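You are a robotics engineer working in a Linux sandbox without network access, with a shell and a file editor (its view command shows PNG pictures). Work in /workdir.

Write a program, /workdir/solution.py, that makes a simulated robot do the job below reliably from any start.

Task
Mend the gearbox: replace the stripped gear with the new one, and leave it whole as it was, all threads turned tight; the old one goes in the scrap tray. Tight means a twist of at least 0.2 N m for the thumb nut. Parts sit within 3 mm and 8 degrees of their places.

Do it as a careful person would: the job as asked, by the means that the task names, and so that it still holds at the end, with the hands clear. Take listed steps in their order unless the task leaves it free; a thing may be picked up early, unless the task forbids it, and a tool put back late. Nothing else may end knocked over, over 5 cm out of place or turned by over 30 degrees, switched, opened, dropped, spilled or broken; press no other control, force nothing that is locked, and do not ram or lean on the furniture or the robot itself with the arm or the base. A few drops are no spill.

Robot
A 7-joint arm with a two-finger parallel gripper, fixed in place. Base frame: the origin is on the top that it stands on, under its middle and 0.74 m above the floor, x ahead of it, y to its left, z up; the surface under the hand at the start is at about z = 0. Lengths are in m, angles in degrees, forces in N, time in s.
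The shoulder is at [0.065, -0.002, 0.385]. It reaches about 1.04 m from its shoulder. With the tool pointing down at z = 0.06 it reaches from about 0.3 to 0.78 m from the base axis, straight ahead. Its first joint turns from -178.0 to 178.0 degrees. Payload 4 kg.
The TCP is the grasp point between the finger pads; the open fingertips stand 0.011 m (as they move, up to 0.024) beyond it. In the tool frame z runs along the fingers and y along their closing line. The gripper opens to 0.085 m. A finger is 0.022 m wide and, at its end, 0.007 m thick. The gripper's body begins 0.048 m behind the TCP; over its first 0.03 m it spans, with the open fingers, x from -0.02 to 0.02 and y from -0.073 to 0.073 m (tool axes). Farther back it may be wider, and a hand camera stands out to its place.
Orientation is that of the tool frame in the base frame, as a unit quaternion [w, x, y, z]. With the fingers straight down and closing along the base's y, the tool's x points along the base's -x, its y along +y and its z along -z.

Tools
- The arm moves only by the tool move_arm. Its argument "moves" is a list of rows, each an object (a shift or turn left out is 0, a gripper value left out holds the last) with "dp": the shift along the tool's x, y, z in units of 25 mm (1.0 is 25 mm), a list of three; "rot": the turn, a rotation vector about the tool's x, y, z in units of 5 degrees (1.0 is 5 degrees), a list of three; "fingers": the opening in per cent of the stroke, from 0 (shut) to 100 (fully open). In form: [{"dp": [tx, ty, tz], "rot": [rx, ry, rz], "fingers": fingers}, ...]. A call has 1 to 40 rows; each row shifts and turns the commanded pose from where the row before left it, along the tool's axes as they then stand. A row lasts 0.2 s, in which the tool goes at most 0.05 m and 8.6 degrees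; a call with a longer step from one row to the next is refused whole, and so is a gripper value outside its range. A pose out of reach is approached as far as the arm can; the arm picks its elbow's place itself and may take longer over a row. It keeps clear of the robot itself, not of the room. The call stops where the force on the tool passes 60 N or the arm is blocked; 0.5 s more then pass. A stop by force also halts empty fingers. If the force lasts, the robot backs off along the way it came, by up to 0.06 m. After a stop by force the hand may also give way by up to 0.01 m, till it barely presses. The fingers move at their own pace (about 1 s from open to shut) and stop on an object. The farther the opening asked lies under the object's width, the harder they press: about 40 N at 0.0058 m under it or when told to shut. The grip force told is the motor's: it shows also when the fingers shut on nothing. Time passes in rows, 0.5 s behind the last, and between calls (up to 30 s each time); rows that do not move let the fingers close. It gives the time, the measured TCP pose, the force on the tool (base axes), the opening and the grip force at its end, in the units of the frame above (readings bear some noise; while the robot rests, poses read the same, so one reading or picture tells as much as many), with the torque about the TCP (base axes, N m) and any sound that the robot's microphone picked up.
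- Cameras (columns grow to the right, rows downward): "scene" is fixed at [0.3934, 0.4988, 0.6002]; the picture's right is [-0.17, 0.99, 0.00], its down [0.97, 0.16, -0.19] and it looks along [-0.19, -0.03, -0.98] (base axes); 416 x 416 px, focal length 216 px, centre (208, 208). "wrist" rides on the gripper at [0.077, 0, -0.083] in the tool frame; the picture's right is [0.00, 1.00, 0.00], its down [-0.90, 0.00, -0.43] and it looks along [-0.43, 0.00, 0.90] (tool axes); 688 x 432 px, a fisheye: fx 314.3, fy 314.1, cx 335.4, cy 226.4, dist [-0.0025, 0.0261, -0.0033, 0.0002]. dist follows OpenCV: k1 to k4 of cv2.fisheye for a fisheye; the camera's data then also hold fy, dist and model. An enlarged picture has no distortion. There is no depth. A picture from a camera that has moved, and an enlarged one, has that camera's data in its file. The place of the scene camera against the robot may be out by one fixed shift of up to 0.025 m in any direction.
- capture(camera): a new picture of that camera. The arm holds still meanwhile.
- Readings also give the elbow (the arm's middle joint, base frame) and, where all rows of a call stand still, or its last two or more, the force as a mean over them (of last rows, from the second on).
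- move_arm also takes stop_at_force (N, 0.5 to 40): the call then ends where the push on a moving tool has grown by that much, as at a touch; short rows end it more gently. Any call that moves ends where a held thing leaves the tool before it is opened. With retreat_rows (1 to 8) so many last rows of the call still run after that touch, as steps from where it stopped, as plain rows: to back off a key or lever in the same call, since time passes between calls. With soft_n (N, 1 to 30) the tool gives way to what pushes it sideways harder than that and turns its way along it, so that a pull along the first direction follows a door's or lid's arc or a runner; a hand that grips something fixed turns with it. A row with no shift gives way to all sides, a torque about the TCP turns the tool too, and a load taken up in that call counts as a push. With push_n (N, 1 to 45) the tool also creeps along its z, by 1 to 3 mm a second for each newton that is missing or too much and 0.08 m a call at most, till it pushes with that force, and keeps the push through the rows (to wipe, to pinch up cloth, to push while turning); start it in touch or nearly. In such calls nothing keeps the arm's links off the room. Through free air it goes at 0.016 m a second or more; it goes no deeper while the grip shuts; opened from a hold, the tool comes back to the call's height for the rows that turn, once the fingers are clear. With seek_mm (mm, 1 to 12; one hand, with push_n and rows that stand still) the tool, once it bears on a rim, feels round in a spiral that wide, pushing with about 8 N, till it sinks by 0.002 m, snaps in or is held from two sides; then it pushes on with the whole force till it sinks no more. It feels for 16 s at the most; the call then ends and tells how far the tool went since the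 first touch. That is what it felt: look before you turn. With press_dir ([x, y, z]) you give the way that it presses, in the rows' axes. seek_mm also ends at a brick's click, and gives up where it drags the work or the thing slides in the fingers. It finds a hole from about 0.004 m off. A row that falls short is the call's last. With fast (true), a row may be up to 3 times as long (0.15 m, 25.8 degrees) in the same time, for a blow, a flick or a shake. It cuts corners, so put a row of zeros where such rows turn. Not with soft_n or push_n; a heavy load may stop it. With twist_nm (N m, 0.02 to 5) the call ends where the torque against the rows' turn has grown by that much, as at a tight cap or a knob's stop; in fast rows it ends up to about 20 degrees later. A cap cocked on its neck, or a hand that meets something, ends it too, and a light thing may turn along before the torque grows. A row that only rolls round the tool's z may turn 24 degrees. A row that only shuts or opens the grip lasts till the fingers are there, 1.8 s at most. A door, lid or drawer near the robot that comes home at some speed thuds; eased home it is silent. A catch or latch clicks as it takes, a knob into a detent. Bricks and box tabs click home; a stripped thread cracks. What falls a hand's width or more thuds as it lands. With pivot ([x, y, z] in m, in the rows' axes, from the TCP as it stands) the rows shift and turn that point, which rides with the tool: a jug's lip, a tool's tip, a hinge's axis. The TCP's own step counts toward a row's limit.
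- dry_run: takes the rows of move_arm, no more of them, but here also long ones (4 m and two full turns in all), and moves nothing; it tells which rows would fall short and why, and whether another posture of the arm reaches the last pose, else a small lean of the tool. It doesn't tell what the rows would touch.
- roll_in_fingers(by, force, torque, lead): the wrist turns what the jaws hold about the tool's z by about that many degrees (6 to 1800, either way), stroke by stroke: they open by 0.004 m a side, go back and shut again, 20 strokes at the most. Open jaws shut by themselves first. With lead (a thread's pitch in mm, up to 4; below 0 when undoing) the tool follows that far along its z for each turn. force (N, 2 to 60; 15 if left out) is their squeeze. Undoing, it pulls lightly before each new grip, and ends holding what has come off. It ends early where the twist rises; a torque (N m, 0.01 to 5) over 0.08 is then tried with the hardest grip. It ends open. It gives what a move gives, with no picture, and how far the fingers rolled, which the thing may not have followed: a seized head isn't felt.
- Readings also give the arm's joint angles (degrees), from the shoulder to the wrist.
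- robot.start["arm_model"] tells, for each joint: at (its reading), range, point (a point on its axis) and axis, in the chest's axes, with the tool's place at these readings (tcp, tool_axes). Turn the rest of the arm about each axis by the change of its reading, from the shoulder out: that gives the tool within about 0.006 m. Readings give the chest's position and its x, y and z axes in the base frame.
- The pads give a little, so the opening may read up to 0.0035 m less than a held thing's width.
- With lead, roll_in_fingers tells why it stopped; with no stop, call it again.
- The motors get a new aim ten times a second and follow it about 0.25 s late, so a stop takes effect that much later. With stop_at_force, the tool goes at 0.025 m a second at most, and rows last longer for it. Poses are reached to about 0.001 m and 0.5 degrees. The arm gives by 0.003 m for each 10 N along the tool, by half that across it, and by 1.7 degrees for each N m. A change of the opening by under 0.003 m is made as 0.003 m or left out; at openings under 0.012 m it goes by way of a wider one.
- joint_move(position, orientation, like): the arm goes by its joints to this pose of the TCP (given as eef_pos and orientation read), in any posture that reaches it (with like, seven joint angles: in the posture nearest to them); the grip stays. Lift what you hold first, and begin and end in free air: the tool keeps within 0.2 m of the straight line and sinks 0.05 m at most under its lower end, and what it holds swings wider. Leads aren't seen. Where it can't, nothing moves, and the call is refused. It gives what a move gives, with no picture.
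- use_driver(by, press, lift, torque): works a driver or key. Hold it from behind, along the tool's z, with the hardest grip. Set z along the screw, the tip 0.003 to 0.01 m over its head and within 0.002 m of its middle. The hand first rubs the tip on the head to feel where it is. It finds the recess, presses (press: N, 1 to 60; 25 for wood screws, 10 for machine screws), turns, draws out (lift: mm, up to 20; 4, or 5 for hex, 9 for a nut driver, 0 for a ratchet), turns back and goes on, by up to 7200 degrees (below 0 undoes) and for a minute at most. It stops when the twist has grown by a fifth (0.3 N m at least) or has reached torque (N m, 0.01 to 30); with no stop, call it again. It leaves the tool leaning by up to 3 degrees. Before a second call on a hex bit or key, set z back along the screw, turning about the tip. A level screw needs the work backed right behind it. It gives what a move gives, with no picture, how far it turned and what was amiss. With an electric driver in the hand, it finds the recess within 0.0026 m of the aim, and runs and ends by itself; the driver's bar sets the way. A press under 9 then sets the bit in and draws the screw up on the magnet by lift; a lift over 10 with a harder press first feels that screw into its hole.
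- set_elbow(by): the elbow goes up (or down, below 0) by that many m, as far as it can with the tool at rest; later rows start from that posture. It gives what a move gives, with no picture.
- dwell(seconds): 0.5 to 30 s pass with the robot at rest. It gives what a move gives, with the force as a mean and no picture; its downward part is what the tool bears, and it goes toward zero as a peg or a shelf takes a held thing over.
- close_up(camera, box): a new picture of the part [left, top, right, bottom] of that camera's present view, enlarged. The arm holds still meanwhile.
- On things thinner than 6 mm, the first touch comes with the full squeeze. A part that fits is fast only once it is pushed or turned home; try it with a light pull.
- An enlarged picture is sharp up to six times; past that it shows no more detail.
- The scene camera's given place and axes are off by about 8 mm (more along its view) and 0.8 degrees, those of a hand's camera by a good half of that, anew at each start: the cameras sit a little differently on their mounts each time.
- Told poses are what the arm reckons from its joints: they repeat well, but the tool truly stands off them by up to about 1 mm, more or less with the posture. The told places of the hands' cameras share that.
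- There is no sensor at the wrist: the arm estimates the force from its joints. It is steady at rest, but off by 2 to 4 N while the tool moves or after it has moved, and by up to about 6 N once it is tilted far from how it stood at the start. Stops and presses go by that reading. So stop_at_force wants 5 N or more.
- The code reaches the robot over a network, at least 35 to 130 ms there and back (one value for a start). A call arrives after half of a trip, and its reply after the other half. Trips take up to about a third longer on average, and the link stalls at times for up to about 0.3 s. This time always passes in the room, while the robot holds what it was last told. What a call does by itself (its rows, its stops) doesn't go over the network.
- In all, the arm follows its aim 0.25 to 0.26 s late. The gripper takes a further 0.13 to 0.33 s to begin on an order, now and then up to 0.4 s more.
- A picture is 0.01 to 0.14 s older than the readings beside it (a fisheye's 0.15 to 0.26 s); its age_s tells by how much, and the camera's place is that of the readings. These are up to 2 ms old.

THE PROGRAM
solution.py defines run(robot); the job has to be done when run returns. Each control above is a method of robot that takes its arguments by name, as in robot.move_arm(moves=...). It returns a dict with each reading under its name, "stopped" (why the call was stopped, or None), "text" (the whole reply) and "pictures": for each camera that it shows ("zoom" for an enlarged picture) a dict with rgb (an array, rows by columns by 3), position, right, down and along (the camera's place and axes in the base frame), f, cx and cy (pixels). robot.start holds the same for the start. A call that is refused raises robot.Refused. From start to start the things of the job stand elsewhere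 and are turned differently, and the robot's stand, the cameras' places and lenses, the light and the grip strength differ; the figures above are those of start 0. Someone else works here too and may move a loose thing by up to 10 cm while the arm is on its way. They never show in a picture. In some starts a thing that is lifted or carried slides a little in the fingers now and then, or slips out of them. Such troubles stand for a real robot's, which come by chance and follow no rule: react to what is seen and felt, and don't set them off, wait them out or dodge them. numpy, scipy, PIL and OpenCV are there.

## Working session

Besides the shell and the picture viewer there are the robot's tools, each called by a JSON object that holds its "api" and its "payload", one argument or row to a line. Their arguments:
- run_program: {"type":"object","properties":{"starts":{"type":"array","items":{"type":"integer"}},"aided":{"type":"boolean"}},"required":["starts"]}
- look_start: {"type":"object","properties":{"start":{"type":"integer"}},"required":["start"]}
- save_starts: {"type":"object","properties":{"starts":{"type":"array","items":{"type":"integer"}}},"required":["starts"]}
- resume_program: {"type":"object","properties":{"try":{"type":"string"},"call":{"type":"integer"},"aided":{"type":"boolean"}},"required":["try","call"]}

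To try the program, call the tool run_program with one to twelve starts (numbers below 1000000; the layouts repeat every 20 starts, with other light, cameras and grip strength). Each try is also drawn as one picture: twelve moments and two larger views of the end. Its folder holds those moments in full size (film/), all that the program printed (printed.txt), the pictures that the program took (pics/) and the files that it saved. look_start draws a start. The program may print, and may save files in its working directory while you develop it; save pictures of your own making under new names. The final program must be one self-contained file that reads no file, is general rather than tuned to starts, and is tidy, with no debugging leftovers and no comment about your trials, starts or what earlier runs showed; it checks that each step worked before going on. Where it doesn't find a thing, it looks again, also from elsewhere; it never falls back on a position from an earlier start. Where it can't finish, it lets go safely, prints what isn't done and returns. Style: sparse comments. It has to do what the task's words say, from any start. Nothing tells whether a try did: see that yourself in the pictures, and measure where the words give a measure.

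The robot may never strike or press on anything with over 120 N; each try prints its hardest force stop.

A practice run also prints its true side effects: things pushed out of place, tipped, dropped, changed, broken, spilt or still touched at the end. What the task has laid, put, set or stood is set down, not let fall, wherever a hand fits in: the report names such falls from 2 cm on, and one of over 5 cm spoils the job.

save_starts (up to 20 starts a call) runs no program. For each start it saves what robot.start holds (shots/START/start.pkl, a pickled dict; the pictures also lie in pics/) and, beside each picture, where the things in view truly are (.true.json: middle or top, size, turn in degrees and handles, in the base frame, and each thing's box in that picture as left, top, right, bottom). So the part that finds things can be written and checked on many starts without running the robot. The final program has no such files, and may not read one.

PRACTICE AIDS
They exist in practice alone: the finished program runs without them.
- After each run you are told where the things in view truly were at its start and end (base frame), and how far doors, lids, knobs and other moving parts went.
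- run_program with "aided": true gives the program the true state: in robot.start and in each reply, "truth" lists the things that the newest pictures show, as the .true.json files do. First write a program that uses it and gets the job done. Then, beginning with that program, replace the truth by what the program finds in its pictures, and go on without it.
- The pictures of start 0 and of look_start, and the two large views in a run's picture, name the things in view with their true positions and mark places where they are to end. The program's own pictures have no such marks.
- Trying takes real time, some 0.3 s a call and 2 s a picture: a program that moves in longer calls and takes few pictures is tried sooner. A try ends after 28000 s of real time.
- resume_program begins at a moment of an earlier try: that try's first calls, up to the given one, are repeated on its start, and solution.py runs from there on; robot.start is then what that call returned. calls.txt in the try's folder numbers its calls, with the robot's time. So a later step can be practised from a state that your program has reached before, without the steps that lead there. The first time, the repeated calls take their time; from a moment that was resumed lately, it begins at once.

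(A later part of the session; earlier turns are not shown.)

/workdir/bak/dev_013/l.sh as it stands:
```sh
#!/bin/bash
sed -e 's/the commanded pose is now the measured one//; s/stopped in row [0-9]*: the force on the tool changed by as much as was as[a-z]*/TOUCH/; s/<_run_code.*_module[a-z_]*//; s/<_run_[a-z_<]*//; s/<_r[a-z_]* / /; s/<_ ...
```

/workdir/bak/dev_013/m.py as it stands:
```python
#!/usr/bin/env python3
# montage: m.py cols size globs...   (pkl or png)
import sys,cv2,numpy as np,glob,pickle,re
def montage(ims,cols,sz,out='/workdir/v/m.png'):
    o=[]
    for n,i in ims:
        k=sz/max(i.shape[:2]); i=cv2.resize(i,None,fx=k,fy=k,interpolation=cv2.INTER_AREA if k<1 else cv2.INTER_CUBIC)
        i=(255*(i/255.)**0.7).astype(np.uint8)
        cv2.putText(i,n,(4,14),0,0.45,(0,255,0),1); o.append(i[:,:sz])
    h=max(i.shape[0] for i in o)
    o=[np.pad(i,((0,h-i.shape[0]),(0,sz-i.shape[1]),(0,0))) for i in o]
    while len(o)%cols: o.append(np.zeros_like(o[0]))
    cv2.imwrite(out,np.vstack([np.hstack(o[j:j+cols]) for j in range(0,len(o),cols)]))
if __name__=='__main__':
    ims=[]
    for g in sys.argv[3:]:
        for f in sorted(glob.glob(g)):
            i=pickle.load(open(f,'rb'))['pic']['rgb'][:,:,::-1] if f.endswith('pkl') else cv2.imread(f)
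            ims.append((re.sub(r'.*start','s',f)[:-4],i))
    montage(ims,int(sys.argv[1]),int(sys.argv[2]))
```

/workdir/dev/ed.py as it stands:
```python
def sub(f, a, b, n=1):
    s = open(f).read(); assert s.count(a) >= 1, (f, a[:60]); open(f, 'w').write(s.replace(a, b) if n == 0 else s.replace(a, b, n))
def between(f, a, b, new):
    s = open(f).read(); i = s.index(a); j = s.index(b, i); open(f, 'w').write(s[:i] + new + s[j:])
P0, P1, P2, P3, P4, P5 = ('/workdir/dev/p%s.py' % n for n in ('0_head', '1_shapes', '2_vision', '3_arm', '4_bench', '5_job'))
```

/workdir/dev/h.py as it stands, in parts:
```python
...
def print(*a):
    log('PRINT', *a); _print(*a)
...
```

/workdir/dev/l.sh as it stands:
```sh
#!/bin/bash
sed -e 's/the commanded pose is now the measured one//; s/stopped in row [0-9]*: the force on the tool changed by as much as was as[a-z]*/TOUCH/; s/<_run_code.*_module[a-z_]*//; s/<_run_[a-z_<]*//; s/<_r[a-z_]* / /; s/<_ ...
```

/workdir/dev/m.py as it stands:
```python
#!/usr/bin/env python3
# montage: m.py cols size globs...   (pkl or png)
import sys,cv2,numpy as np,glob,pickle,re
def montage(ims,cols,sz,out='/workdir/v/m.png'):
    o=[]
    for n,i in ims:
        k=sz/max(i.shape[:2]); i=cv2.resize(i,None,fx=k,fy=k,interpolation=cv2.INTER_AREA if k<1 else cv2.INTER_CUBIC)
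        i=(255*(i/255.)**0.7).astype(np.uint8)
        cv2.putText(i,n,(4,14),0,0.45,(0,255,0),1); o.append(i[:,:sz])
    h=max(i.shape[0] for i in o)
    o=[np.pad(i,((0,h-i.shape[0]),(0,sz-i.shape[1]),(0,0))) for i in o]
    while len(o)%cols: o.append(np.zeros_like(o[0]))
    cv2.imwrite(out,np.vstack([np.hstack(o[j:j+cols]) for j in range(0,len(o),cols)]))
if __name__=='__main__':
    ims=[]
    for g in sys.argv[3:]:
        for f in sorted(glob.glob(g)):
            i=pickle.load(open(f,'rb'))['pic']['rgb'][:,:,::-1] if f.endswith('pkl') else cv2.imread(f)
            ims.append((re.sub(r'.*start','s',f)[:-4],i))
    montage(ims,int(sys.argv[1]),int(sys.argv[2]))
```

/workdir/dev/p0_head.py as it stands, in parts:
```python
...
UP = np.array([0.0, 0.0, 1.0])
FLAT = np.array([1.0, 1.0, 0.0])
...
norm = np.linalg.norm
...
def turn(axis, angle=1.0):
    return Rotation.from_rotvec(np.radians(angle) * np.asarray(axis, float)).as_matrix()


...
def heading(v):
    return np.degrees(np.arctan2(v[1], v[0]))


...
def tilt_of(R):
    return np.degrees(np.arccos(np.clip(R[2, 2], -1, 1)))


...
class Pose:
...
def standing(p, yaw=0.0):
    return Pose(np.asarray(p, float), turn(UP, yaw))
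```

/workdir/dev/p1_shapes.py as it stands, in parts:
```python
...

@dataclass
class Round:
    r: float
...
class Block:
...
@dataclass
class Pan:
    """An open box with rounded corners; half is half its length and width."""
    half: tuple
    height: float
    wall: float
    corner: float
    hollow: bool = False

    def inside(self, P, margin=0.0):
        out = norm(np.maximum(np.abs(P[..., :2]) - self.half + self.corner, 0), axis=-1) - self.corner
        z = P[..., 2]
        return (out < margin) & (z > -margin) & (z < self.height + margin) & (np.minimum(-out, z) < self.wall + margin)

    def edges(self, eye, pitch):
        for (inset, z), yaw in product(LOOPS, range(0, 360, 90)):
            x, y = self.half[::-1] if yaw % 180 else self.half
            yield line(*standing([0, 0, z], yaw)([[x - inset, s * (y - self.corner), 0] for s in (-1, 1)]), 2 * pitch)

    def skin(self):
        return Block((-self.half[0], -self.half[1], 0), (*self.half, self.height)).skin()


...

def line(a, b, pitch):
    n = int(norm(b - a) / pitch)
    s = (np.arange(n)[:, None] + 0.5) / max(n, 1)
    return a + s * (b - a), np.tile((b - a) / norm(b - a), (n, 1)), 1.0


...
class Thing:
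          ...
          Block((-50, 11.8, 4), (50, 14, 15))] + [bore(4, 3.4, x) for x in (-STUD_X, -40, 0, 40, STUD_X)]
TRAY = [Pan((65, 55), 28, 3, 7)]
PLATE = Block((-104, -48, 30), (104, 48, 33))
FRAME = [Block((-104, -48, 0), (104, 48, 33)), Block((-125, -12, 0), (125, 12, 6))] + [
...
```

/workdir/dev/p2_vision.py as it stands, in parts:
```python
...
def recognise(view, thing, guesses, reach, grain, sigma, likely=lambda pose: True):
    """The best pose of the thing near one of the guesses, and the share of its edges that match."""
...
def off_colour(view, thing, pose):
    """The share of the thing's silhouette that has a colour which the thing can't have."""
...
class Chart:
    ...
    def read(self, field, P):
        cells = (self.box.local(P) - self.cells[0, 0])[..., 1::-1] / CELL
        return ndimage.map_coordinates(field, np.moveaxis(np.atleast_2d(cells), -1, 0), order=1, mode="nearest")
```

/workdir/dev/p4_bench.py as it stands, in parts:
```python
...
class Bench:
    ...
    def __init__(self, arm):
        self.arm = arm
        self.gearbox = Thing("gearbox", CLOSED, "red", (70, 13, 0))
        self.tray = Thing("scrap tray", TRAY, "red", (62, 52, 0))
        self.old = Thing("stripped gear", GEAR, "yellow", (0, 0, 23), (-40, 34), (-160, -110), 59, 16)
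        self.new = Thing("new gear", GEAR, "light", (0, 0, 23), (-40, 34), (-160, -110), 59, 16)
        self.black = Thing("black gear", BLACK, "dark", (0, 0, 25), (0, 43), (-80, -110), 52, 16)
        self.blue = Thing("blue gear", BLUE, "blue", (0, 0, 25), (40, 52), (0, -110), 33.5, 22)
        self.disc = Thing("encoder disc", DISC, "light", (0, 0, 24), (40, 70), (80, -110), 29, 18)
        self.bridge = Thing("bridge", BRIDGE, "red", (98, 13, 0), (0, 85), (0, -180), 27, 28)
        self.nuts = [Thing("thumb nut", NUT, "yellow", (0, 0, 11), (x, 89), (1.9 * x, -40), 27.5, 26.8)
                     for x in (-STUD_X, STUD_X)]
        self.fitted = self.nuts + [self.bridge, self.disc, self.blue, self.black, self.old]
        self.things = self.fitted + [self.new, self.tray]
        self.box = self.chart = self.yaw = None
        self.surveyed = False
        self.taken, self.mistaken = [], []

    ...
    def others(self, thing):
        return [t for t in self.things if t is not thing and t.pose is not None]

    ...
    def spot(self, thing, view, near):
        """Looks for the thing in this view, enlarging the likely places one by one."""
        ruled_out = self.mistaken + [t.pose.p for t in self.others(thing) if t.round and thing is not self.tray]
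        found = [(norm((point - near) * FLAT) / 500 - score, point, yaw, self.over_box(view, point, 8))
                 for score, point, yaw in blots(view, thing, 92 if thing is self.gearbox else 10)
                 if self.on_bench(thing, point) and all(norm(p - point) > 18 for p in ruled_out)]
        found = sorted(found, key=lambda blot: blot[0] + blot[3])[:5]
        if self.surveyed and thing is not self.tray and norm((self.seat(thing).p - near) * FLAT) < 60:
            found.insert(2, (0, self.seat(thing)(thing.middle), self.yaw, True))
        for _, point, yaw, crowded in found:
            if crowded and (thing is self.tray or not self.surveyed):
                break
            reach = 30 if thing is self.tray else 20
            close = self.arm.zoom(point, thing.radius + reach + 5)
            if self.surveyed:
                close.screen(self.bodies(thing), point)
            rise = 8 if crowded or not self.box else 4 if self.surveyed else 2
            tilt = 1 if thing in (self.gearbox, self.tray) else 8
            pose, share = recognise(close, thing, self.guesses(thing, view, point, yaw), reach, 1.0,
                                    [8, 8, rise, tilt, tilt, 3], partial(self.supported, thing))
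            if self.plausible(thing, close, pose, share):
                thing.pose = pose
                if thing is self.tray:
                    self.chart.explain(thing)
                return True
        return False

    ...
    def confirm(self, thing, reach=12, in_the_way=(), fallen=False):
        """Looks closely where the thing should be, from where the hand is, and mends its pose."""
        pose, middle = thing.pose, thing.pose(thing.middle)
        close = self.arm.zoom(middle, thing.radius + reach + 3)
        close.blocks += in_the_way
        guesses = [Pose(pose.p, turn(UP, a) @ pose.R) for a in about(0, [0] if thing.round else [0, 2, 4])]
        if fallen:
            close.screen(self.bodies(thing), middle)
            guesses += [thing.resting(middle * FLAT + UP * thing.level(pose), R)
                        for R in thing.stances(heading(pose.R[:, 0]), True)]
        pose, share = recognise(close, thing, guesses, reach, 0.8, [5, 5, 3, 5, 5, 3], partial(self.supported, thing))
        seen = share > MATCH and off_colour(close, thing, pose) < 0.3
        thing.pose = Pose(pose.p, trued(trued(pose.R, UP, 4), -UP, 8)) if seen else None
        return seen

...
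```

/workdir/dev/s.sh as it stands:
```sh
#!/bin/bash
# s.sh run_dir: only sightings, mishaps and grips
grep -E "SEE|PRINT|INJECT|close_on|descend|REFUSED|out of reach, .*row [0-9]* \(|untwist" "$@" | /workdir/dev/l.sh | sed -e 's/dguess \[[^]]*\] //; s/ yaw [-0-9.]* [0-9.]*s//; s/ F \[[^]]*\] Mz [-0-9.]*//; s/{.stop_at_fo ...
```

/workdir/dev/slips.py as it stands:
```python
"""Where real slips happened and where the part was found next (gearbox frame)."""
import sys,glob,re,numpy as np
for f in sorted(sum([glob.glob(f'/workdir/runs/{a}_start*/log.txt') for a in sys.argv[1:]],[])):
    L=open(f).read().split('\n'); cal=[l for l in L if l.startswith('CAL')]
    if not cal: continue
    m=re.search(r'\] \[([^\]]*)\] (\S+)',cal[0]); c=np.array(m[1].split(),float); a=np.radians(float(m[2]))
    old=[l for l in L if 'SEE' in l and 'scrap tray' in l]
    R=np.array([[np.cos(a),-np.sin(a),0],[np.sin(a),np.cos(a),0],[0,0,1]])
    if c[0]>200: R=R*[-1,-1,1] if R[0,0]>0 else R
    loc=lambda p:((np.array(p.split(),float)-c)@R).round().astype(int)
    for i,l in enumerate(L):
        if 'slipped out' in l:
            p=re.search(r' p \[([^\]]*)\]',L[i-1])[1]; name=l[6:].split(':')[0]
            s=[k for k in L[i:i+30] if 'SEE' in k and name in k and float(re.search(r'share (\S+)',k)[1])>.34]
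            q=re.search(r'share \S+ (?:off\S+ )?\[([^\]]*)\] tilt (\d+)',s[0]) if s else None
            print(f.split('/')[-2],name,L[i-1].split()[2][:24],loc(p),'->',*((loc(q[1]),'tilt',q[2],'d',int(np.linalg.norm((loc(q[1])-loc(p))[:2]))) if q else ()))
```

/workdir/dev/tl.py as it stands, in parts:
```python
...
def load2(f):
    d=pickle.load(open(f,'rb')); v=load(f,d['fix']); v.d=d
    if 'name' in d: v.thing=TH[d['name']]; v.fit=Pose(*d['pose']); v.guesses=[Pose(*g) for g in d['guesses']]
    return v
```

```bash
cd /workdir && cat > /tmp/e.py <<'E'
exec(open('/workdir/dev/ed.py').read())
between(P1,'@dataclass\nclass Pan:','def line(a, b, pitch):','''class Pan:
    """The scrap tray: an open box with rounded corners."""
    hollow = False
    half, corner, height = np.array([65, 55]), 7, 29.5
    loops = (0, 1.5), (0, height), (2.5, height), (3.2, 4)  # inset and height of its edges

    def inside(self, P, margin=0.0):
        out = norm(np.maximum(np.abs(P[..., :2]) - self.half + self.corner, 0), axis=-1) - self.corner
        z = P[..., 2]
        return (out < margin) & (z > -margin) & (z < self.height + margin) & (np.minimum(-out, z) < 3 + margin)

    def edges(self, eye, pitch):
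        for (inset, z), yaw in product(self.loops, range(0, 360, 90)):
            x, y = self.half[::-1] if yaw % 180 else self.half
            yield line(*standing(UP * z, yaw)([[x - inset, s * (y - self.corner), 0] for s in (-1, 1)]), 2 * pitch)

    def skin(self):
        return Block((*-self.half, 0), (*self.half, self.height)).skin()


''')
sub(P1,'TRAY = [Pan((65, 55), 28, 3, 7)]\n','')
sub(P4,'Thing("scrap tray", TRAY,','Thing("scrap tray", [Pan()],')
sub(P4,'''        ruled_out = self.mistaken + [t.pose.p for t in self.others(thing) if t.round and thing is not self.tray]
''','''        ruled_out = self.mistaken + [t.pose.p for t in self.others(thing) if t.round and thing is not self.tray]
''')
E
python3 /tmp/e.py; cat > dev/t28.py <<'E'
exec(open('/workdir/dev/tl.py').read())
th=TH['scrap tray']; print(len(th.body))
for f in sorted(glob.glob('runs/021_*/*scraptra.pkl')):
    v=load2(f); pose,share=recognise(v,th,v.guesses,*v.d['args']); print(v.name,'%.2f was %.2f'%(share,v.d['share']),'off %.2f'%off_colour(v,th,pose),pose.p-v.fit.p, '%.1f'%tilt_of(pose.R))
E
python3 dev/t28.py; grep -h -E "SEE.*gearbox" runs/021_*/log.txt | awk '{printf "%s ",$6}'
```

```text
283
s100/008_spot_scraptra 0.63 was 0.45 off 0.01 [ 0.72  0.57 -2.93] 0.5
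s100/016_confirm_scraptra 0.40 was 0.48 off 0.02 [ 0.23 -0.31 -2.99] 4.1
s100/039_spot_scraptra 0.63 was 0.42 off 0.03 [ 0.68  0.56 -2.86] 0.4
s101/008_spot_scraptra 0.56 was 0.31 off 0.01 [ 2.48 -1.23 -6.03] 0.4
s101/021_confirm_scraptra 0.40 was 0.54 off 0.01 [ 0.08 -0.32  0.48] 2.4
s101/044_spot_scraptra 0.57 was 0.36 off 0.04 [ 2.29 -1.13 -5.42] 0.5
s102/008_spot_scraptra 0.55 was 0.33 off 0.01 [ 1.98  0.75 -4.64] 0.5
s102/016_confirm_scraptra 0.36 was 0.55 off 0.15 [ 0.35 -0.07  0.94] 2.2
s102/039_spot_scraptra 0.56 was 0.34 off 0.07 [ 0.93  0.42 -2.4 ] 0.7
s103/006_spot_scraptra 0.54 was 0.39 off 0.01 [ 0.32 -0.09 -2.46] 0.6
s103/018_confirm_scraptra 0.41 was 0.47 off 0.00 [ 0.69  0.08 -3.57] 1.5
s103/043_spot_scraptra 0.53 was 0.37 off 0.01 [ 0.3  0.  -2.6] 0.6
s104/006_spot_scraptra 0.64 was 0.37 off 0.00 [ 0.41  0.75 -2.82] 0.5
s104/018_confirm_scraptra 0.44 was 0.54 off 0.06 [ 0.56  0.1  -3.1 ] 0.2
s104/043_spot_scraptra 0.63 was 0.39 off 0.04 [ 0.34  0.92 -3.03] 0.5
s105/006_spot_scraptra 0.60 was 0.34 off 0.01 [ 0.15 -0.7  -0.99] 0.5
s105/016_confirm_scraptra 0.45 was 0.55 off 0.11 [ 0.19 -0.05 -1.05] 0.4
s105/039_spot_scraptra 0.61 was 0.32 off 0.06 [ 0.68  1.23 -3.33] 0.4
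s106/008_spot_scraptra 0.52 was 0.30 off 0.01 [ 2.08 -1.11 -5.63] 0.3
s106/016_confirm_scraptra 0.37 was 0.52 off 0.04 [-0.04 -2.07 -2.82] 5.6
s106/039_spot_scraptra 0.52 was 0.39 off 0.05 [ 2.52 -1.06 -5.47] 0.3
s107/006_spot_scraptra 0.43 was 0.31 off 0.18 [ 0.13  0.03 -1.46] 0.9
s107/016_confirm_scraptra 0.31 was 0.43 off 0.02 [ 0.8  -0.11  0.03] 7.1
s107/044_spot_scraptra 0.09 was 0.09 off 0.12 [-0.25  0.35 -0.96] 0.1
s107/045_spot_scraptra 0.08 was 0.07 off 0.19 [ 0.45 -2.93  0.74] 0.4
s107/046_spot_scraptra 0.07 was 0.06 off 0.37 [-31.26 -22.23  -1.89] 0.5
s108/006_spot_scraptra 0.63 was 0.38 off 0.00 [ 0.55  1.09 -3.09] 0.5
s108/017_confirm_scraptra 0.49 was 0.54 off 0.03 [ 0.66  0.08 -3.12] 0.7
s108/045_spot_scraptra 0.62 was 0.37 off 0.04 [ 0.51  1.41 -3.48] 0.5
s109/006_spot_scraptra 0.62 was 0.37 off 0.01 [ 0.46  1.1  -3.16] 0.5
s109/018_confirm_scraptra 0.47 was 0.51 off 0.13 [ 0.7   1.52 -4.59] 1.4
s109/043_spot_scraptra 0.63 was 0.38 off 0.06 [ 0.43  1.14 -3.17] 0.5
0.45 0.65 0.47 0.62 0.54 0.62 0.52 0.58 0.40 0.67 0.38 0.63 0.42 0.60 0.44 0.67 0.38 0.64 0.43 0.63 
```

```bash
cd /workdir && cat > /tmp/e.py <<'E'
exec(open('/workdir/dev/ed.py').read())
sub(P4,'''        pose, share = recognise(close, thing, guesses, reach, 0.8, [5, 5, 3, 5, 5, 3], partial(self.supported, thing))
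''','''        tilt = 1 if thing is self.tray else 5
        pose, share = recognise(close, thing, guesses, reach, 0.8, [5, 5, 3, tilt, tilt, 3],
                                partial(self.supported, thing))
''')
E
python3 /tmp/e.py; cat > dev/t28.py <<'E'
exec(open('/workdir/dev/tl.py').read())
th=TH['scrap tray']; g=TH['new gear']
for f in sorted(glob.glob('runs/021_*/*confirm_scraptra.pkl')):
    v=load2(f); load_=Pose(np.array([0,0,59.]),np.diag([1.,-1,-1]))(g.skin); v.blocks=v.blocks+[Block(load_.min(0),load_.max(0))]
    G=[Pose(q.p*FLAT,turn(UP,heading(q.R[:,0]))) for q in v.guesses]
    pose,share=recognise(v,th,G,35,.8,[5,5,3,1,1,3]); print(v.name,'%.2f was %.2f'%(share,v.d['share']),'off %.2f'%off_colour(v,th,pose),pose.p-v.fit.p, '%.1f'%tilt_of(pose.R))
E
python3 dev/t28.py; python3 dev/slips.py 021; dev/s.sh runs/021_start101/log.txt | sed -n '10,40p'
```

```text
s100/016_confirm_scraptra 0.53 was 0.48 off 0.01 [ 1.11 -1.15 -2.45] 1.0
s101/021_confirm_scraptra 0.51 was 0.54 off 0.00 [-0.04 -0.66 -3.25] 1.0
s102/016_confirm_scraptra 0.45 was 0.55 off 0.01 [ 0.36 -0.33 -2.84] 0.9
s103/018_confirm_scraptra 0.55 was 0.47 off 0.00 [ 1.    0.12 -4.12] 0.7
s104/018_confirm_scraptra 0.57 was 0.54 off 0.00 [ 0.6   0.1  -3.13] 0.1
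s105/016_confirm_scraptra 0.51 was 0.55 off 0.00 [ 0.17 -0.04 -0.67] 1.3
s106/016_confirm_scraptra 0.51 was 0.52 off 0.00 [-0.03 -0.66 -3.49] 1.0
s107/016_confirm_scraptra 0.52 was 0.43 off 0.11 [-0.28 -0.09  1.28] 0.4
s108/017_confirm_scraptra 0.61 was 0.54 off 0.00 [ 0.9   0.14 -4.15] 0.7
s109/018_confirm_scraptra 0.61 was 0.51 off 0.00 [ 0.83  0.03 -5.36] 1.3
021_start101 encoder disc pull<lift<pick<fetch<_w< [ 39   0 126] -> [39  0 70] tilt 0 d 0
121 292 descend<park<_w p [460.4 24.4 27.7] gap 26.6 q [-1 52 -7 115 23 13 -26] TOUCH 
128 303 grip<close_on<_w p [449.9 -75.6 111.9] gap 28.1 q [-14 39 -4 116 6 24 4] 
 SEE 11 inspect bridge share 0.54 off0 [451.2 95.3 59.2] tilt 0 ERR [0.1 0.4 0.7] tilt 0
134 315 descend<park<_w p [451.2 94.1 26.7] gap 28.1 q [12 52 -1 114 3 12 -16] TOUCH 
140 324 grip<close_on<_w p [410. -75.6 99.9] gap 18.1 q [-14 39 -3 123 6 17 5] 
PRINT encoder disc: it slipped out of the fingers
 SEE 13 spot encoder disc share 0.32 off6FLOAT [387.3 -242.4 25.1] tilt 124 ERR [-23.5 -160.7 -55.8] tilt 0
 SEE 14 spot encoder disc share 0.04 off0FLOAT [465.9 -186.2 23.5] tilt 118 ERR [53.3 -115.7 -56.8] tilt 0
 SEE 15 spot encoder disc share 0.68 off0 [410.9 -75. 70.4] tilt 0 ERR [0.8 1.1 0.4] tilt 0
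 SEE 16 confirm encoder disc share 0.71 off0 [410.4 -75.3 70.3] tilt 0 ERR [0.3 0.7 0.3] tilt 0
153 346 grip<close_on<_w p [410.2 -75.7 99.7] gap 18.1 q [-14 39 -3 123 6 17 6] 
 SEE 17 inspect encoder disc share 0.60 off0 [560.5 34.5 58.6] tilt 2 ERR [-0.7 1.5 -0.4] tilt 0
159 358 descend<park<_w p [562.3 32.4 29.7] gap 18.1 q [2 56 -1 94 3 28 -7] TOUCH 
166 369 grip<close_on<_w p [410.2 -75.9 84.9] gap 21.8 q [-14 41 -2 123 5 14 6] 
 SEE 18 inspect blue gear share 0.62 off0 [640.2 34.4 57.8] tilt 0 ERR [-0.7 0.4 -0.2] tilt 0
172 382 descend<park<_w p [641.4 32.2 33.1] gap 21.8 q [2 62 -1 75 2 41 -5] TOUCH 
179 393 grip<close_on<_w p [450.6 -75.6 95.3] gap 15.9 q [-12 42 -2 116 4 21 6] 
 SEE 19 inspect black gear share 0.50 off0 [699.6 -16.7 59.2] tilt 0 ERR [-0.4 1.4 0.7] tilt 0
185 408 descend<park<_w p [702.5 -18.6 52.2] gap 15.9 q [-2 67 -1 58 1 54 0] TOUCH 
192 419 grip<close_on<_w p [489.9 -76.2 92.9] gap 15.9 q [-11 44 -2 108 3 26 6] 
 SEE 20 inspect stripped gear share 0.47 off0 [717.1 -124.6 137.3] tilt 0 ERR [0.1 1.2 0.3] tilt 0
 SEE 21 confirm scrap tray share 0.54 off0 [720. -124.6 2.7] tilt 1 ERR [0.3 1.3 2.7] tilt None
198 432 descend<scrap<_w p [721.6 -126. 62.8] gap 15.9 q [-11 71 -1 47 1 61 9] TOUCH 
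 SEE 22 confirm new gear share 0.52 off0 [351.5 -149.7 0.2] tilt 0 ERR [-0.5 0.3 0.2] tilt 0
207 445 grip<close_on<_w p [351.3 -150.2 59.] gap 15.9 q [-30 45 -3 129 28 5 58] 
 SEE 23 inspect new gear share 0.43 off0 [488.6 -74.9 109.7] tilt 0 ERR [-0.5 1. -0.3] tilt 0
213 460 descend<mount<_w p [489.9 -76.2 93.] gap 15.9 q [-11 44 -2 108 3 26 6] TOUCH 
 SEE 24 confirm new gear share 0.53 off0 [490.1 -75.4 34.3] tilt 0 ERR [0.1 0.6 0.3] tilt 0
 SEE 25 confirm black gear share 0.64 off0 [700.9 -17.4 -0.2] tilt 0 ERR [-0.2 0.7 -0.7] tilt 0
223 472 grip<close_on<_w p [701.1 -17.6 51.9] gap 15.9 q [-2 67 -1 59 1 53 0] 
 SEE 26 inspect black gear share 0.44 off0 [449.8 -74. 109.2] tilt 0 ERR [-0.2 1. -0.3] tilt 0
```

```bash
cd /workdir && for s in 105 103 100; do echo == $s; grep -E "screw_on|descend<mount|mount<_w \{" runs/021_start$s/log.txt | grep -v wind_up | tail -32 | dev/l.sh | sed -E 's/<mount<_w//; s/ q \[[^]]*\]//; s/\{.twist_nm.: 0.25\}//' | cut -c1-190; done
```

```text
== 105
284 613 descend {'stop_at_force': 8} p [126.7 -499.1 113.5] F [0.1, 2.6, -0.1] Mz 0.19 gap 28.0 TOUCH 
298 635 descend {'stop_at_force': 8} p [126.7 -414.5 123.5] F [-1.3, 1.3, 0.4] Mz 0.17 gap 26.7 TOUCH 
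299 636 grip<screw_on p [126.8 -414.5 123.4] F [-1.5, 1.4, -0.2] Mz 0.18 gap 35.6 
300 637 screw_on p [125.9 -413.5 122.6] F [-0.9, 1.3, -0.3] Mz 0.16 gap 35.6 
302 645 screw_on  p [126.5 -413.6 121.] F [2.3, 2.3, -0.3] Mz 0.18 gap 26.7 
304 655 screw_on  p [125.9 -412.9 120.2] F [-1.2, 2.1, 0.1] Mz 0.12 gap 26.7 
307 666 screw_on  p [126.2 -413.1 120.1] F [-1.7, 1.3, 0.2] Mz -0.01 gap 26.7 
309 677 screw_on  p [126.6 -413.3 119.2] F [1.1, -0.7, -1.5] Mz 0.12 gap 26.7 
311 688 screw_on  p [126.2 -413.2 117.6] F [-0.2, 1.1, 1.4] Mz -0.02 gap 26.7 
313 698 screw_on  p [126.4 -413.3 116.5] F [-0.2, 0.4, 0.3] Mz 0.1 gap 26.7 
316 710 screw_on  p [126.3 -413.2 117.] F [1.6, 0.9, -0.4] Mz 0.14 gap 26.7 
318 720 screw_on  p [126.2 -413.2 116.4] F [-0.7, 2.6, 1.6] Mz -0.06 gap 26.7 stopped in row 10: the torque grew by the amount asked; the commanded 
319 736 roll_in_fingers screw_on {'by': 60, 'force': 40, 'torque': 0.3, 'lead': 1.0} p [126.3 -413.2 116.1] F [-0.7, 1.9, -0.9] Mz 0.0 gap 39.6 ['fingers rolled: 60.0', 'strokes: 2']
321 742 screw_on  p [126.4 -413.3 116.1] F [-0.5, 0.5, 0.0] Mz -0.12 gap 26.7 stopped in row 3: the torque grew by the amount asked; the commanded p 
322 754 roll_in_fingers screw_on {'by': 60, 'force': 40, 'torque': 0.3, 'lead': 1.0} p [126.7 -413.1 115.5] F [-1.2, 1.1, -0.1] Mz 0.1 gap 39.6 the twist at the wrist rose to the torque aske
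323 755 grip<screw_on p [126.7 -413.1 115.6] F [-1.3, 1.2, -0.2] Mz 0.1 gap 39.6 
324 757 rise<screw_on p [126.9 -413. 161.] F [-1.1, 2.2, -1.4] Mz -0.04 gap 39.6 
336 778 descend {'stop_at_force': 8} p [126.8 -587.4 127.6] F [-0.9, 2.4, -0.6] Mz 0.02 gap 26.7 TOUCH 
338 787 descend {'stop_at_force': 12} p [126.9 -586.8 123.4] F [-1.9, 7.2, 9.8] Mz 0.07 gap 26.7 
339 789 grip<screw_on p [126.9 -586.8 123.4] F [-1.4, 2.7, -0.5] Mz 0.09 gap 35.1 
340 790 screw_on p [127. -586.1 117.1] F [-1.3, 2.5, -0.8] Mz 0.06 gap 35.1 
343 802 screw_on  p [126.1 -584.7 121.1] F [-3.6, 1.9, 1.4] Mz 0.04 gap 26.7 
345 814 screw_on  p [125.9 -584.8 119.9] F [-3.4, 0.9, 0.0] Mz 0.17 gap 26.7 
348 826 screw_on  p [126. -584.9 119.8] F [-3.8, 2.3, 1.0] Mz 0.02 gap 26.7 
351 838 screw_on  p [126.2 -585.3 119.2] F [-3.8, 1.6, -0.1] Mz 0.09 gap 26.7 
354 851 screw_on  p [126.1 -584.9 118.1] F [-2.9, 0.2, -0.5] Mz 0.07 gap 26.7 
357 863 screw_on  p [125.8 -584.8 117.] F [-4.3, 2.7, -0.5] Mz 0.0 gap 26.7 
359 874 screw_on  p [126.2 -585.1 116.3] F [-5.5, 2.5, 0.2] Mz 0.04 gap 26.7 
361 884 screw_on  p [126.6 -585.2 115.7] F [-0.8, 2.7, 1.7] Mz 0.02 gap 26.7 stopped in row 10: the torque grew by the amount asked; the commanded 
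362 898 roll_in_fingers screw_on {'by': 60, 'force': 40, 'torque': 0.3, 'lead': 1.0} p [126.6 -585.6 115.7] F [-0.6, 1.8, -0.5] Mz 0.11 gap 40.5 the twist at the wrist rose to the torque ask
363 898 grip<screw_on p [126.6 -585.6 115.7] F [-0.7, 1.7, -0.4] Mz 0.11 gap 40.5 
364 900 rise<screw_on p [126.8 -585.4 160.8] F [-0.8, 2.1, -0.5] Mz -0.1 gap 40.5 
== 103
333 694 screw_on p [126.5 -413.5 122.5] F [0.1, -1.0, 1.1] Mz -0.01 gap 35.2 
336 701 screw_on  p [125.7 -413.6 122.4] F [1.2, -0.4, 0.7] Mz 0.11 gap 26.8 stopped in row 9: the torque grew by the amount asked; the commanded p 
339 710 screw_on  p [126.9 -415. 121.8] F [0.7, 1.6, 5.5] Mz 0.11 gap 26.8 
342 721 screw_on  p [126.7 -414.8 120.5] F [-0.9, 1.2, 3.9] Mz 0.05 gap 26.8 
344 732 screw_on  p [126.5 -414.9 118.9] F [-0.9, 1.1, 2.0] Mz 0.03 gap 26.8 
347 742 screw_on  p [126.3 -414.3 119.1] F [2.1, -0.5, 3.4] Mz 0.28 gap 26.8 
349 752 screw_on  p [126.1 -414.3 117.7] F [1.7, -0.2, 1.2] Mz 0.17 gap 26.8 
352 761 screw_on  p [125.8 -414. 118.5] F [-0.6, -2.0, 2.7] Mz 0.33 gap 26.8 stopped in row 5: the torque grew by the amount asked; the commanded p 
353 767 roll_in_fingers screw_on {'by': 60, 'force': 40, 'torque': 0.3, 'lead': 1.0} p [125.8 -413.9 118.2] F [0.5, -0.5, 1.4] Mz 0.08 gap 39.2 ['fingers rolled: 60.0', 'strokes: 1']
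356 776 screw_on  p [126.7 -414.8 116.4] F [0.8, 1.5, 0.8] Mz 0.03 gap 26.8 
358 784 screw_on  p [125.6 -414.1 116.] F [-0.9, -0.3, 0.7] Mz -0.05 gap 26.8 stopped in row 6: the torque grew by the amount asked; the commanded p 
359 790 roll_in_fingers screw_on {'by': 60, 'force': 40, 'torque': 0.3, 'lead': 1.0} p [125.8 -413.9 115.9] F [0.7, -1.3, 1.9] Mz 0.17 gap 39.2 ['fingers rolled: 60.0', 'strokes: 1']
362 796 screw_on  p [127.3 -414. 116.6] F [0.5, -0.6, 2.1] Mz 0.01 gap 26.8 stopped in row 6: the torque grew by the amount asked; the commanded p 
363 809 roll_in_fingers screw_on {'by': 60, 'force': 40, 'torque': 0.3, 'lead': 1.0} p [127.3 -414.3 116.5] F [0.3, -1.0, 1.3] Mz 0.05 gap 39.2 the twist at the wrist rose to the torque aske
364 810 grip<screw_on p [127.3 -414.3 116.5] F [0.4, -1.1, 1.2] Mz 0.05 gap 39.2 
365 811 rise<screw_on p [127.7 -413.9 161.1] F [0.7, -0.2, 0.2] Mz -0.14 gap 39.2 
377 832 descend {'stop_at_force': 8} p [126.1 -586.7 122.7] F [-0.6, 0.2, 2.9] Mz 0.23 gap 26.8 TOUCH 
378 834 grip<screw_on p [125.3 -586.5 122.9] F [-0.5, -0.7, 2.5] Mz 0.17 gap 35.6 
379 834 screw_on p [125.3 -586.6 123.] F [-0.5, 0.2, 1.9] Mz 0.2 gap 35.6 
382 844 screw_on  p [127.4 -587.4 121.8] F [3.0, 2.8, 2.8] Mz 0.05 gap 26.8 
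385 858 screw_on  p [126.6 -586.5 121.] F [1.9, -0.2, 2.7] Mz -0.04 gap 26.8 
387 868 screw_on  p [126.9 -587.2 119.8] F [3.1, 0.5, 2.5] Mz 0.15 gap 26.8 
389 880 screw_on  p [126.5 -586.4 118.7] F [1.8, 0.1, 1.4] Mz 0.22 gap 26.8 
391 892 screw_on  p [126.6 -586.7 118.] F [1.5, -0.7, 3.2] Mz 0.23 gap 26.8 
393 903 screw_on  p [126.3 -586.4 116.9] F [2.3, -1.0, 3.5] Mz 0.09 gap 26.8 
396 915 screw_on  p [126.6 -586.8 117.4] F [2.4, 0.9, 4.2] Mz 0.09 gap 26.8 
398 925 screw_on  p [126. -587.3 115.7] F [-0.3, -1.1, 1.8] Mz -0.21 gap 26.8 stopped in row 11: the torque grew by the amount asked; the commanded 
399 933 roll_in_fingers screw_on {'by': 60, 'force': 40, 'torque': 0.3, 'lead': 1.0} p [125.8 -586.3 115.6] F [0.1, 0.0, 1.8] Mz 0.1 gap 40.4 ['fingers rolled: 60.0', 'strokes: 1']
401 939 screw_on  p [125.9 -586.3 115.9] F [1.9, -2.1, 1.9] Mz -0.11 gap 26.8 stopped in row 3: the torque grew by the amount asked; the commanded p 
402 951 roll_in_fingers screw_on {'by': 60, 'force': 40, 'torque': 0.3, 'lead': 1.0} p [126. -585.9 115.9] F [0.0, -0.2, 2.2] Mz -0.04 gap 39.2 the twist at the wrist rose to the torque aske
403 952 grip<screw_on p [126. -585.9 116.] F [0.0, -0.2, 2.3] Mz -0.02 gap 39.2 
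404 954 rise<screw_on p [125. -585.7 160.7] F [1.3, -1.0, 0.9] Mz 0.07 gap 39.2 
== 100
276 562 descend {'stop_at_force': 8} p [362.6 396.4 123.4] F [0.6, 1.0, -0.7] Mz 0.08 gap 26.7 TOUCH 
277 564 grip<screw_on p [362.6 396.4 123.4] F [0.4, 0.9, -0.9] Mz 0.11 gap 34.5 
278 565 screw_on p [360.7 396.6 122.4] F [0.6, 0.5, -1.2] Mz 0.09 gap 34.5 
280 574 screw_on  p [362.4 395.3 122.] F [1.4, -3.6, 1.1] Mz -0.05 gap 26.7 
282 585 screw_on  p [362.3 395.6 120.1] F [3.4, -3.1, -1.6] Mz -0.05 gap 26.7 
284 599 screw_on  p [362.3 395.3 119.4] F [2.6, -4.4, -0.8] Mz 0.09 gap 26.7 
287 611 screw_on  p [362.2 394.8 119.2] F [3.3, -1.5, -1.7] Mz 0.04 gap 26.7 
289 623 screw_on  p [362.3 395.5 117.9] F [2.2, -1.7, 0.1] Mz -0.04 gap 26.7 
291 633 screw_on  p [362.4 395.1 116.9] F [3.5, -1.3, -0.4] Mz -0.01 gap 26.7 
293 644 screw_on  p [362.5 395.3 115.7] F [2.8, -2.4, 1.3] Mz 0.03 gap 26.7 
296 655 screw_on  p [362.8 396.7 116.] F [3.1, -1.1, 0.0] Mz -0.05 gap 26.7 stopped in row 9: the torque grew by the amount asked; the commanded p 
297 667 roll_in_fingers screw_on {'by': 60, 'force': 40, 'torque': 0.3, 'lead': 1.0} p [362.8 396.4 115.8] F [0.7, -0.1, -0.9] Mz 0.11 gap 39.6 the twist at the wrist rose to the torque aske
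298 668 grip<screw_on p [362.8 396.4 115.8] F [0.7, -0.1, -0.9] Mz 0.11 gap 39.6 
299 670 rise<screw_on p [363. 396.7 161.1] F [1.1, 0.4, -1.2] Mz 0.0 gap 39.6 
311 689 descend {'stop_at_force': 8} p [240.4 274.1 122.2] F [-0.4, 1.0, -1.3] Mz 0.07 gap 26.7 TOUCH 
312 690 grip<screw_on p [241. 273.3 122.5] F [-0.1, 1.1, -0.8] Mz 0.1 gap 35.7 
313 691 screw_on p [241.4 273.9 122.4] F [-0.2, 1.2, -0.7] Mz 0.1 gap 35.7 
316 700 screw_on  p [240.4 273.9 121.] F [3.5, -1.6, 0.1] Mz -0.05 gap 26.7 
318 709 screw_on  p [240.8 274.3 120.6] F [-0.1, -0.6, 2.2] Mz 0.0 gap 26.7 
321 720 screw_on  p [240.8 274.2 119.8] F [1.6, -2.7, -0.8] Mz 0.19 gap 26.7 
323 730 screw_on  p [240.7 274.3 118.8] F [1.9, -1.5, -1.5] Mz 0.1 gap 26.7 
325 741 screw_on  p [240.9 274.6 117.7] F [-0.3, -0.7, 2.7] Mz -0.02 gap 26.7 
328 752 screw_on  p [240.6 274.5 118.3] F [-0.6, -0.2, 3.7] Mz -0.01 gap 26.7 
330 761 screw_on  p [240.5 273.9 116.7] F [-0.3, -0.2, 0.0] Mz 0.03 gap 26.7 
332 770 screw_on  p [240.3 273.7 116.8] F [1.0, 0.0, -0.2] Mz 0.17 gap 26.7 stopped in row 7: the torque grew by the amount asked; the commanded p 
333 786 roll_in_fingers screw_on {'by': 60, 'force': 40, 'torque': 0.3, 'lead': 1.0} p [240.8 275. 116.2] F [1.3, 0.3, -0.7] Mz 0.15 gap 39.6 ['fingers rolled: 60.0', 'strokes: 2']
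335 790 screw_on  p [239.7 274.3 115.5] F [-2.3, 0.6, -0.4] Mz -0.1 gap 26.7 stopped in row 4: the torque grew by the amount asked; the commanded p 
336 807 roll_in_fingers screw_on {'by': 60, 'force': 40, 'torque': 0.3, 'lead': 1.0} p [240.2 274.6 115.4] F [0.4, -0.5, -1.4] Mz 0.11 gap 39.3 ['fingers rolled: 60.0', 'strokes: 3']
338 811 screw_on  p [239. 273.8 114.9] F [-0.5, -0.2, -0.4] Mz -0.11 gap 26.7 stopped in row 4: the torque grew by the amount asked; the commanded p 
339 823 roll_in_fingers screw_on {'by': 60, 'force': 40, 'torque': 0.3, 'lead': 1.0} p [238.9 274.1 115.] F [1.2, 0.5, -1.0] Mz -0.02 gap 39.3 the twist at the wrist rose to the torque asked
340 824 grip<screw_on p [238.9 274.1 115.] F [1.1, 0.4, -1.0] Mz -0.03 gap 39.3 
341 826 rise<screw_on p [238.8 274.1 159.6] F [1.4, -0.3, -1.0] Mz 0.06 gap 39.3 
```

```bash
cd /workdir && cat dev/x2.py; grep -h TIGHT runs/013_*/log.txt | head -30; ls runs/021_start105 | grep -v pkl; tail -3 runs/021_start105/calls.txt | cut -c1-200; grep -il -E "sound|crack" runs/021_*/log.txt; grep -h -i -E "sound|crack" runs/021_*/log.txt | dev/l.sh | cut -c1-220 | head
```

```text
_screw_on = Job.screw_on
def _so(self, nut):
    _screw_on(self, nut)
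    if not PX.o.get('truth'): return
    arm = self.arm; foot = self.bench.seat(nut).p
    arm.picture(); y0 = PX.true(nut, foot + UP * 8)[1]
    self.wind_up(nut, foot, 30); arm.send([fingers(0)] + [{"rot": [0, 0, 1]}] * 12); arm.grip(nut.width + 12); arm.rise(arm.pose.p[2] + HOVER, step=15, rest=2)
    arm.picture(); y1 = PX.true(nut, foot + UP * 8)[1]
    log('TIGHT further', wrap(y0['yaw'] - y1['yaw']), y0['centre'], y1['centre'])
Job.screw_on = _so
TIGHT further 6.0 [0.362, 0.396, 0.097] [0.362, 0.396, 0.097]
TIGHT further 1.0 [0.24, 0.274, 0.097] [0.24, 0.274, 0.097]
TIGHT further 8.0 [0.026, -0.414, 0.097] [0.026, -0.414, 0.097]
TIGHT further 1.0 [0.026, -0.586, 0.097] [0.026, -0.586, 0.097]
TIGHT further 5.0 [0.433, 0.325, 0.097] [0.433, 0.325, 0.097]
TIGHT further 8.0 [0.311, 0.204, 0.097] [0.311, 0.204, 0.097]
TIGHT further 2.0 [0.362, 0.396, 0.097] [0.362, 0.396, 0.097]
TIGHT further 2.0 [0.24, 0.274, 0.097] [0.24, 0.274, 0.097]
TIGHT further 1.0 [0.126, -0.414, 0.097] [0.126, -0.414, 0.097]
TIGHT further 6.0 [0.126, -0.586, 0.097] [0.126, -0.586, 0.097]
TIGHT further 1.0 [0.536, -0.076, 0.097] [0.536, -0.076, 0.097]
TIGHT further 1.0 [0.364, -0.076, 0.097] [0.364, -0.076, 0.097]
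TIGHT further 2.0 [0.126, -0.414, 0.097] [0.126, -0.414, 0.097]
TIGHT further 5.0 [0.126, -0.586, 0.097] [0.126, -0.586, 0.097]
TIGHT further 3.0 [0.126, -0.414, 0.097] [0.126, -0.414, 0.097]
TIGHT further 7.0 [0.126, -0.586, 0.097] [0.126, -0.586, 0.097]
calls.txt
film
film.png
log.txt
pics
printed.txt
solution.py
370 906.6 s move_arm
371 906.8 s capture
372 907.6 s close_up
```

```bash
cd /workdir && for s in 105 103 108; do echo == $s; grep -E "SEE.*thumb nut" runs/021_start$s/log.txt | dev/l.sh | sed -e 's/dguess \[[^]]*\] //' | cut -c1-150; done; for s in 100 104 109; do echo == $s; grep -E "SEE.*thumb nut" runs/021_start$s/log.txt | dev/l.sh | sed -e 's/dguess \[[^]]*\] //' | cut -c1-150; done
```

```text
== 105
 SEE 9 inspect thumb nut share 0.55 off0 [24.7 -397.7 59.4] tilt 1 ERR [-0.3 0.5 -0.1] tilt 0 yaw 65.0 0.4s
 SEE 10 inspect thumb nut share 0.56 off0 [66.9 -650.6 58.3] tilt 2 ERR [-0.2 -0.2 1.8] tilt 0 yaw 155.0 0.4s
 SEE 32 confirm thumb nut share 0.62 off1 [25.8 -401.7 1.4] tilt 2 ERR [0.8 -0.4 0.9] tilt 0 yaw 65.0 0.1s
 SEE 33 inspect thumb nut share 0.55 off1 [124.9 -411.8 118.6] tilt 0 ERR [-0.1 1.2 0.1] tilt 0 yaw 73.0 0.4s
 SEE 34 confirm thumb nut share 0.62 off1 [127.2 -412.9 90.5] tilt 3 ERR [0.8 1.1 2.] tilt 0 yaw 47.0 0.1s
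 SEE 35 confirm thumb nut share 0.60 off1 [67.2 -649.5 1.2] tilt 2 ERR [0.1 -0.2 0.7] tilt 0 yaw 155.0 0.1s
 SEE 36 inspect thumb nut share 0.55 off1 [125.4 -583.4 119.2] tilt 0 ERR [0.5 0.6 -0.3] tilt 1 yaw 162.0 0.4s
 SEE 37 confirm thumb nut share 0.64 off1 [126.5 -585.9 89.] tilt 2 ERR [0.4 0.4 0.5] tilt 0 yaw 142.0 0.1s
== 103
 SEE 11 inspect thumb nut share 0.56 off0 [25.9 -400.8 58.8] tilt 1 ERR [-0.2 -0.7 0.3] tilt 0 yaw -151.0 0.4s
 SEE 12 inspect thumb nut share 0.55 off0 [84.1 -663.5 59.7] tilt 2 ERR [-0.9 -2.2 1.2] tilt 0 yaw -88.0 0.4s
 SEE 36 confirm thumb nut share 0.63 off1 [25.9 -401.5 1.6] tilt 2 ERR [-0.2 -1.3 1.1] tilt 0 yaw -151.0 0.1s
 SEE 37 inspect thumb nut share 0.54 off1 [125.7 -415.5 120.4] tilt 2 ERR [-0.4 -2.2 0.9] tilt 0 yaw -142.0 0.4s
 SEE 38 confirm thumb nut share 0.62 off0 [125.8 -415.2 89.3] tilt 2 ERR [-0.3 -1. 0.8] tilt 0 yaw -165.0 0.1s
 SEE 39 confirm thumb nut share 0.66 off1 [85.6 -659.2 0.2] tilt 1 ERR [-0.4 -1. -0.3] tilt 0 yaw -88.0 0.1s
 SEE 40 inspect thumb nut share 0.55 off1 [124.9 -587.6 121.1] tilt 2 ERR [-0.2 -1.3 1.6] tilt 1 yaw -81.0 0.4s
 SEE 41 confirm thumb nut share 0.61 off1 [126.8 -585.9 91.] tilt 2 ERR [0.4 0.1 2.5] tilt 0 yaw -106.0 0.1s
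== 108
 SEE 10 inspect thumb nut share 0.55 off0 [26.2 -399.5 59.2] tilt 0 ERR [0.2 -0.6 -0.3] tilt 1 yaw -85.0 0.4s
 SEE 11 inspect thumb nut share 0.51 off0 [83.6 -660.8 60.4] tilt 1 ERR [-0.4 -0.6 0.9] tilt 0 yaw -150.0 0.4s
 SEE 38 confirm thumb nut share 0.61 off1 [26.2 -400.7 0.4] tilt 1 ERR [0.2 -1.5 -0.1] tilt 0 yaw -85.0 0.1s
 SEE 39 inspect thumb nut share 0.55 off1 [126.5 -414.3 119.6] tilt 2 ERR [0.4 -1. 0.1] tilt 1 yaw -75.0 0.5s
 SEE 40 confirm thumb nut share 0.59 off1 [125.2 -414.9 89.3] tilt 2 ERR [-0.5 -0.9 0.8] tilt 0 yaw -102.0 0.1s
 SEE 41 confirm thumb nut share 0.58 off1 [85.4 -661.1 1.3] tilt 2 ERR [0.2 -1.8 0.8] tilt 0 yaw -149.0 0.1s
 SEE 42 inspect thumb nut share 0.53 off1 [124.8 -587.2 120.] tilt 2 ERR [-0.2 -1.9 1.5] tilt 0 yaw -142.0 0.4s
 SEE 43 confirm thumb nut share 0.58 off1 [126.4 -586.8 89.4] tilt 1 ERR [0.2 -0.7 0.9] tilt 0 yaw -167.0 0.2s
== 100
 SEE 9 inspect thumb nut share 0.56 off1 [383.8 478. 58.] tilt 1 ERR [-1.1 0. -1.5] tilt 0 yaw -126.0 0.4s
 SEE 10 inspect thumb nut share 0.54 off1 [186.7 378.2 59.9] tilt 1 ERR [-0.5 1. 0.4] tilt 0 yaw -133.0 0.4s
 SEE 32 confirm thumb nut share 0.58 off1 [385.8 478.9 1.1] tilt 1 ERR [-0.4 0.8 0.6] tilt 0 yaw -126.0 0.1s
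 SEE 33 inspect thumb nut share 0.53 off1 [359.5 396.8 118.9] tilt 1 ERR [-0.6 0.8 0.4] tilt 1 yaw -120.0 0.4s
 SEE 34 confirm thumb nut share 0.64 off0 [361.9 396.4 89.1] tilt 1 ERR [-0.2 0.4 0.6] tilt 0 yaw -145.0 0.1s
 SEE 35 confirm thumb nut share 0.56 off1 [187.5 376.7 -0.4] tilt 1 ERR [-0.5 0.6 -0.9] tilt 0 yaw -132.0 0.1s
 SEE 36 inspect thumb nut share 0.52 off1 [240.2 275.5 120.3] tilt 1 ERR [-0.9 0.4 -0.2] tilt 1 yaw -120.0 0.4s
 SEE 37 confirm thumb nut share 0.64 off1 [239.2 274.2 89.8] tilt 2 ERR [-0.6 0.4 1.3] tilt 0 yaw -146.0 0.1s
== 104
 SEE 11 inspect thumb nut share 0.58 off0 [24.8 -397.9 59.4] tilt 0 ERR [-1.2 1.1 -0.1] tilt 0 yaw -84.0 0.4s
 SEE 12 inspect thumb nut share 0.58 off0 [84.7 -657.3 59.4] tilt 1 ERR [-0.3 0.7 -0.1] tilt 0 yaw -78.0 0.4s
 SEE 36 confirm thumb nut share 0.61 off1 [25.6 -400.2 0.8] tilt 2 ERR [-1.2 -0. 0.3] tilt 0 yaw -84.0 0.1s
 SEE 37 inspect thumb nut share 0.59 off0 [125.2 -413.1 119.3] tilt 0 ERR [-0.8 1. 0.8] tilt 0 yaw -75.0 0.4s
 SEE 38 confirm thumb nut share 0.60 off1 [125.4 -414.9 91.] tilt 2 ERR [-0.5 -0.6 2.5] tilt 0 yaw -97.0 0.1s
 SEE 39 confirm thumb nut share 0.59 off1 [85.1 -660.1 1.5] tilt 1 ERR [-1. 0.1 1.] tilt 0 yaw -78.0 0.1s
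 SEE 40 inspect thumb nut share 0.52 off0 [124.8 -583.8 118.4] tilt 0 ERR [-1.2 1.2 -0.1] tilt 1 yaw -72.0 0.4s
 SEE 41 confirm thumb nut share 0.64 off0 [125.7 -585.4 88.9] tilt 1 ERR [-0.4 0.5 0.4] tilt 0 yaw -98.0 0.1s
== 109
 SEE 11 inspect thumb nut share 0.55 off1 [27.4 -400. 59.3] tilt 1 ERR [0.4 0.1 -0.2] tilt 0 yaw -84.0 0.4s
 SEE 12 inspect thumb nut share 0.52 off1 [85.6 -651.9 59.9] tilt 2 ERR [0.6 -0.6 1.4] tilt 0 yaw -80.0 0.4s
 SEE 36 confirm thumb nut share 0.63 off1 [27.4 -400.5 0.4] tilt 1 ERR [0.4 -0.3 -0.1] tilt 0 yaw -84.0 0.1s
 SEE 37 inspect thumb nut share 0.50 off1 [127.1 -413.6 119.] tilt 1 ERR [0.1 -0.5 -0.5] tilt 1 yaw -74.0 0.4s
 SEE 38 confirm thumb nut share 0.61 off1 [126.3 -414.1 89.5] tilt 1 ERR [0.2 -0.3 1.] tilt 0 yaw -99.0 0.1s
 SEE 39 confirm thumb nut share 0.59 off1 [84.8 -649.8 0.9] tilt 1 ERR [-0.1 -0.6 0.4] tilt 0 yaw -80.0 0.1s
 SEE 40 inspect thumb nut share 0.50 off1 [126. -585.6 119.9] tilt 0 ERR [-0.1 0.4 0.4] tilt 0 yaw -73.0 0.4s
 SEE 41 confirm thumb nut share 0.60 off1 [126.7 -587.7 90.4] tilt 2 ERR [0.7 -1.4 1.9] tilt 0 yaw -97.0 0.1s
```

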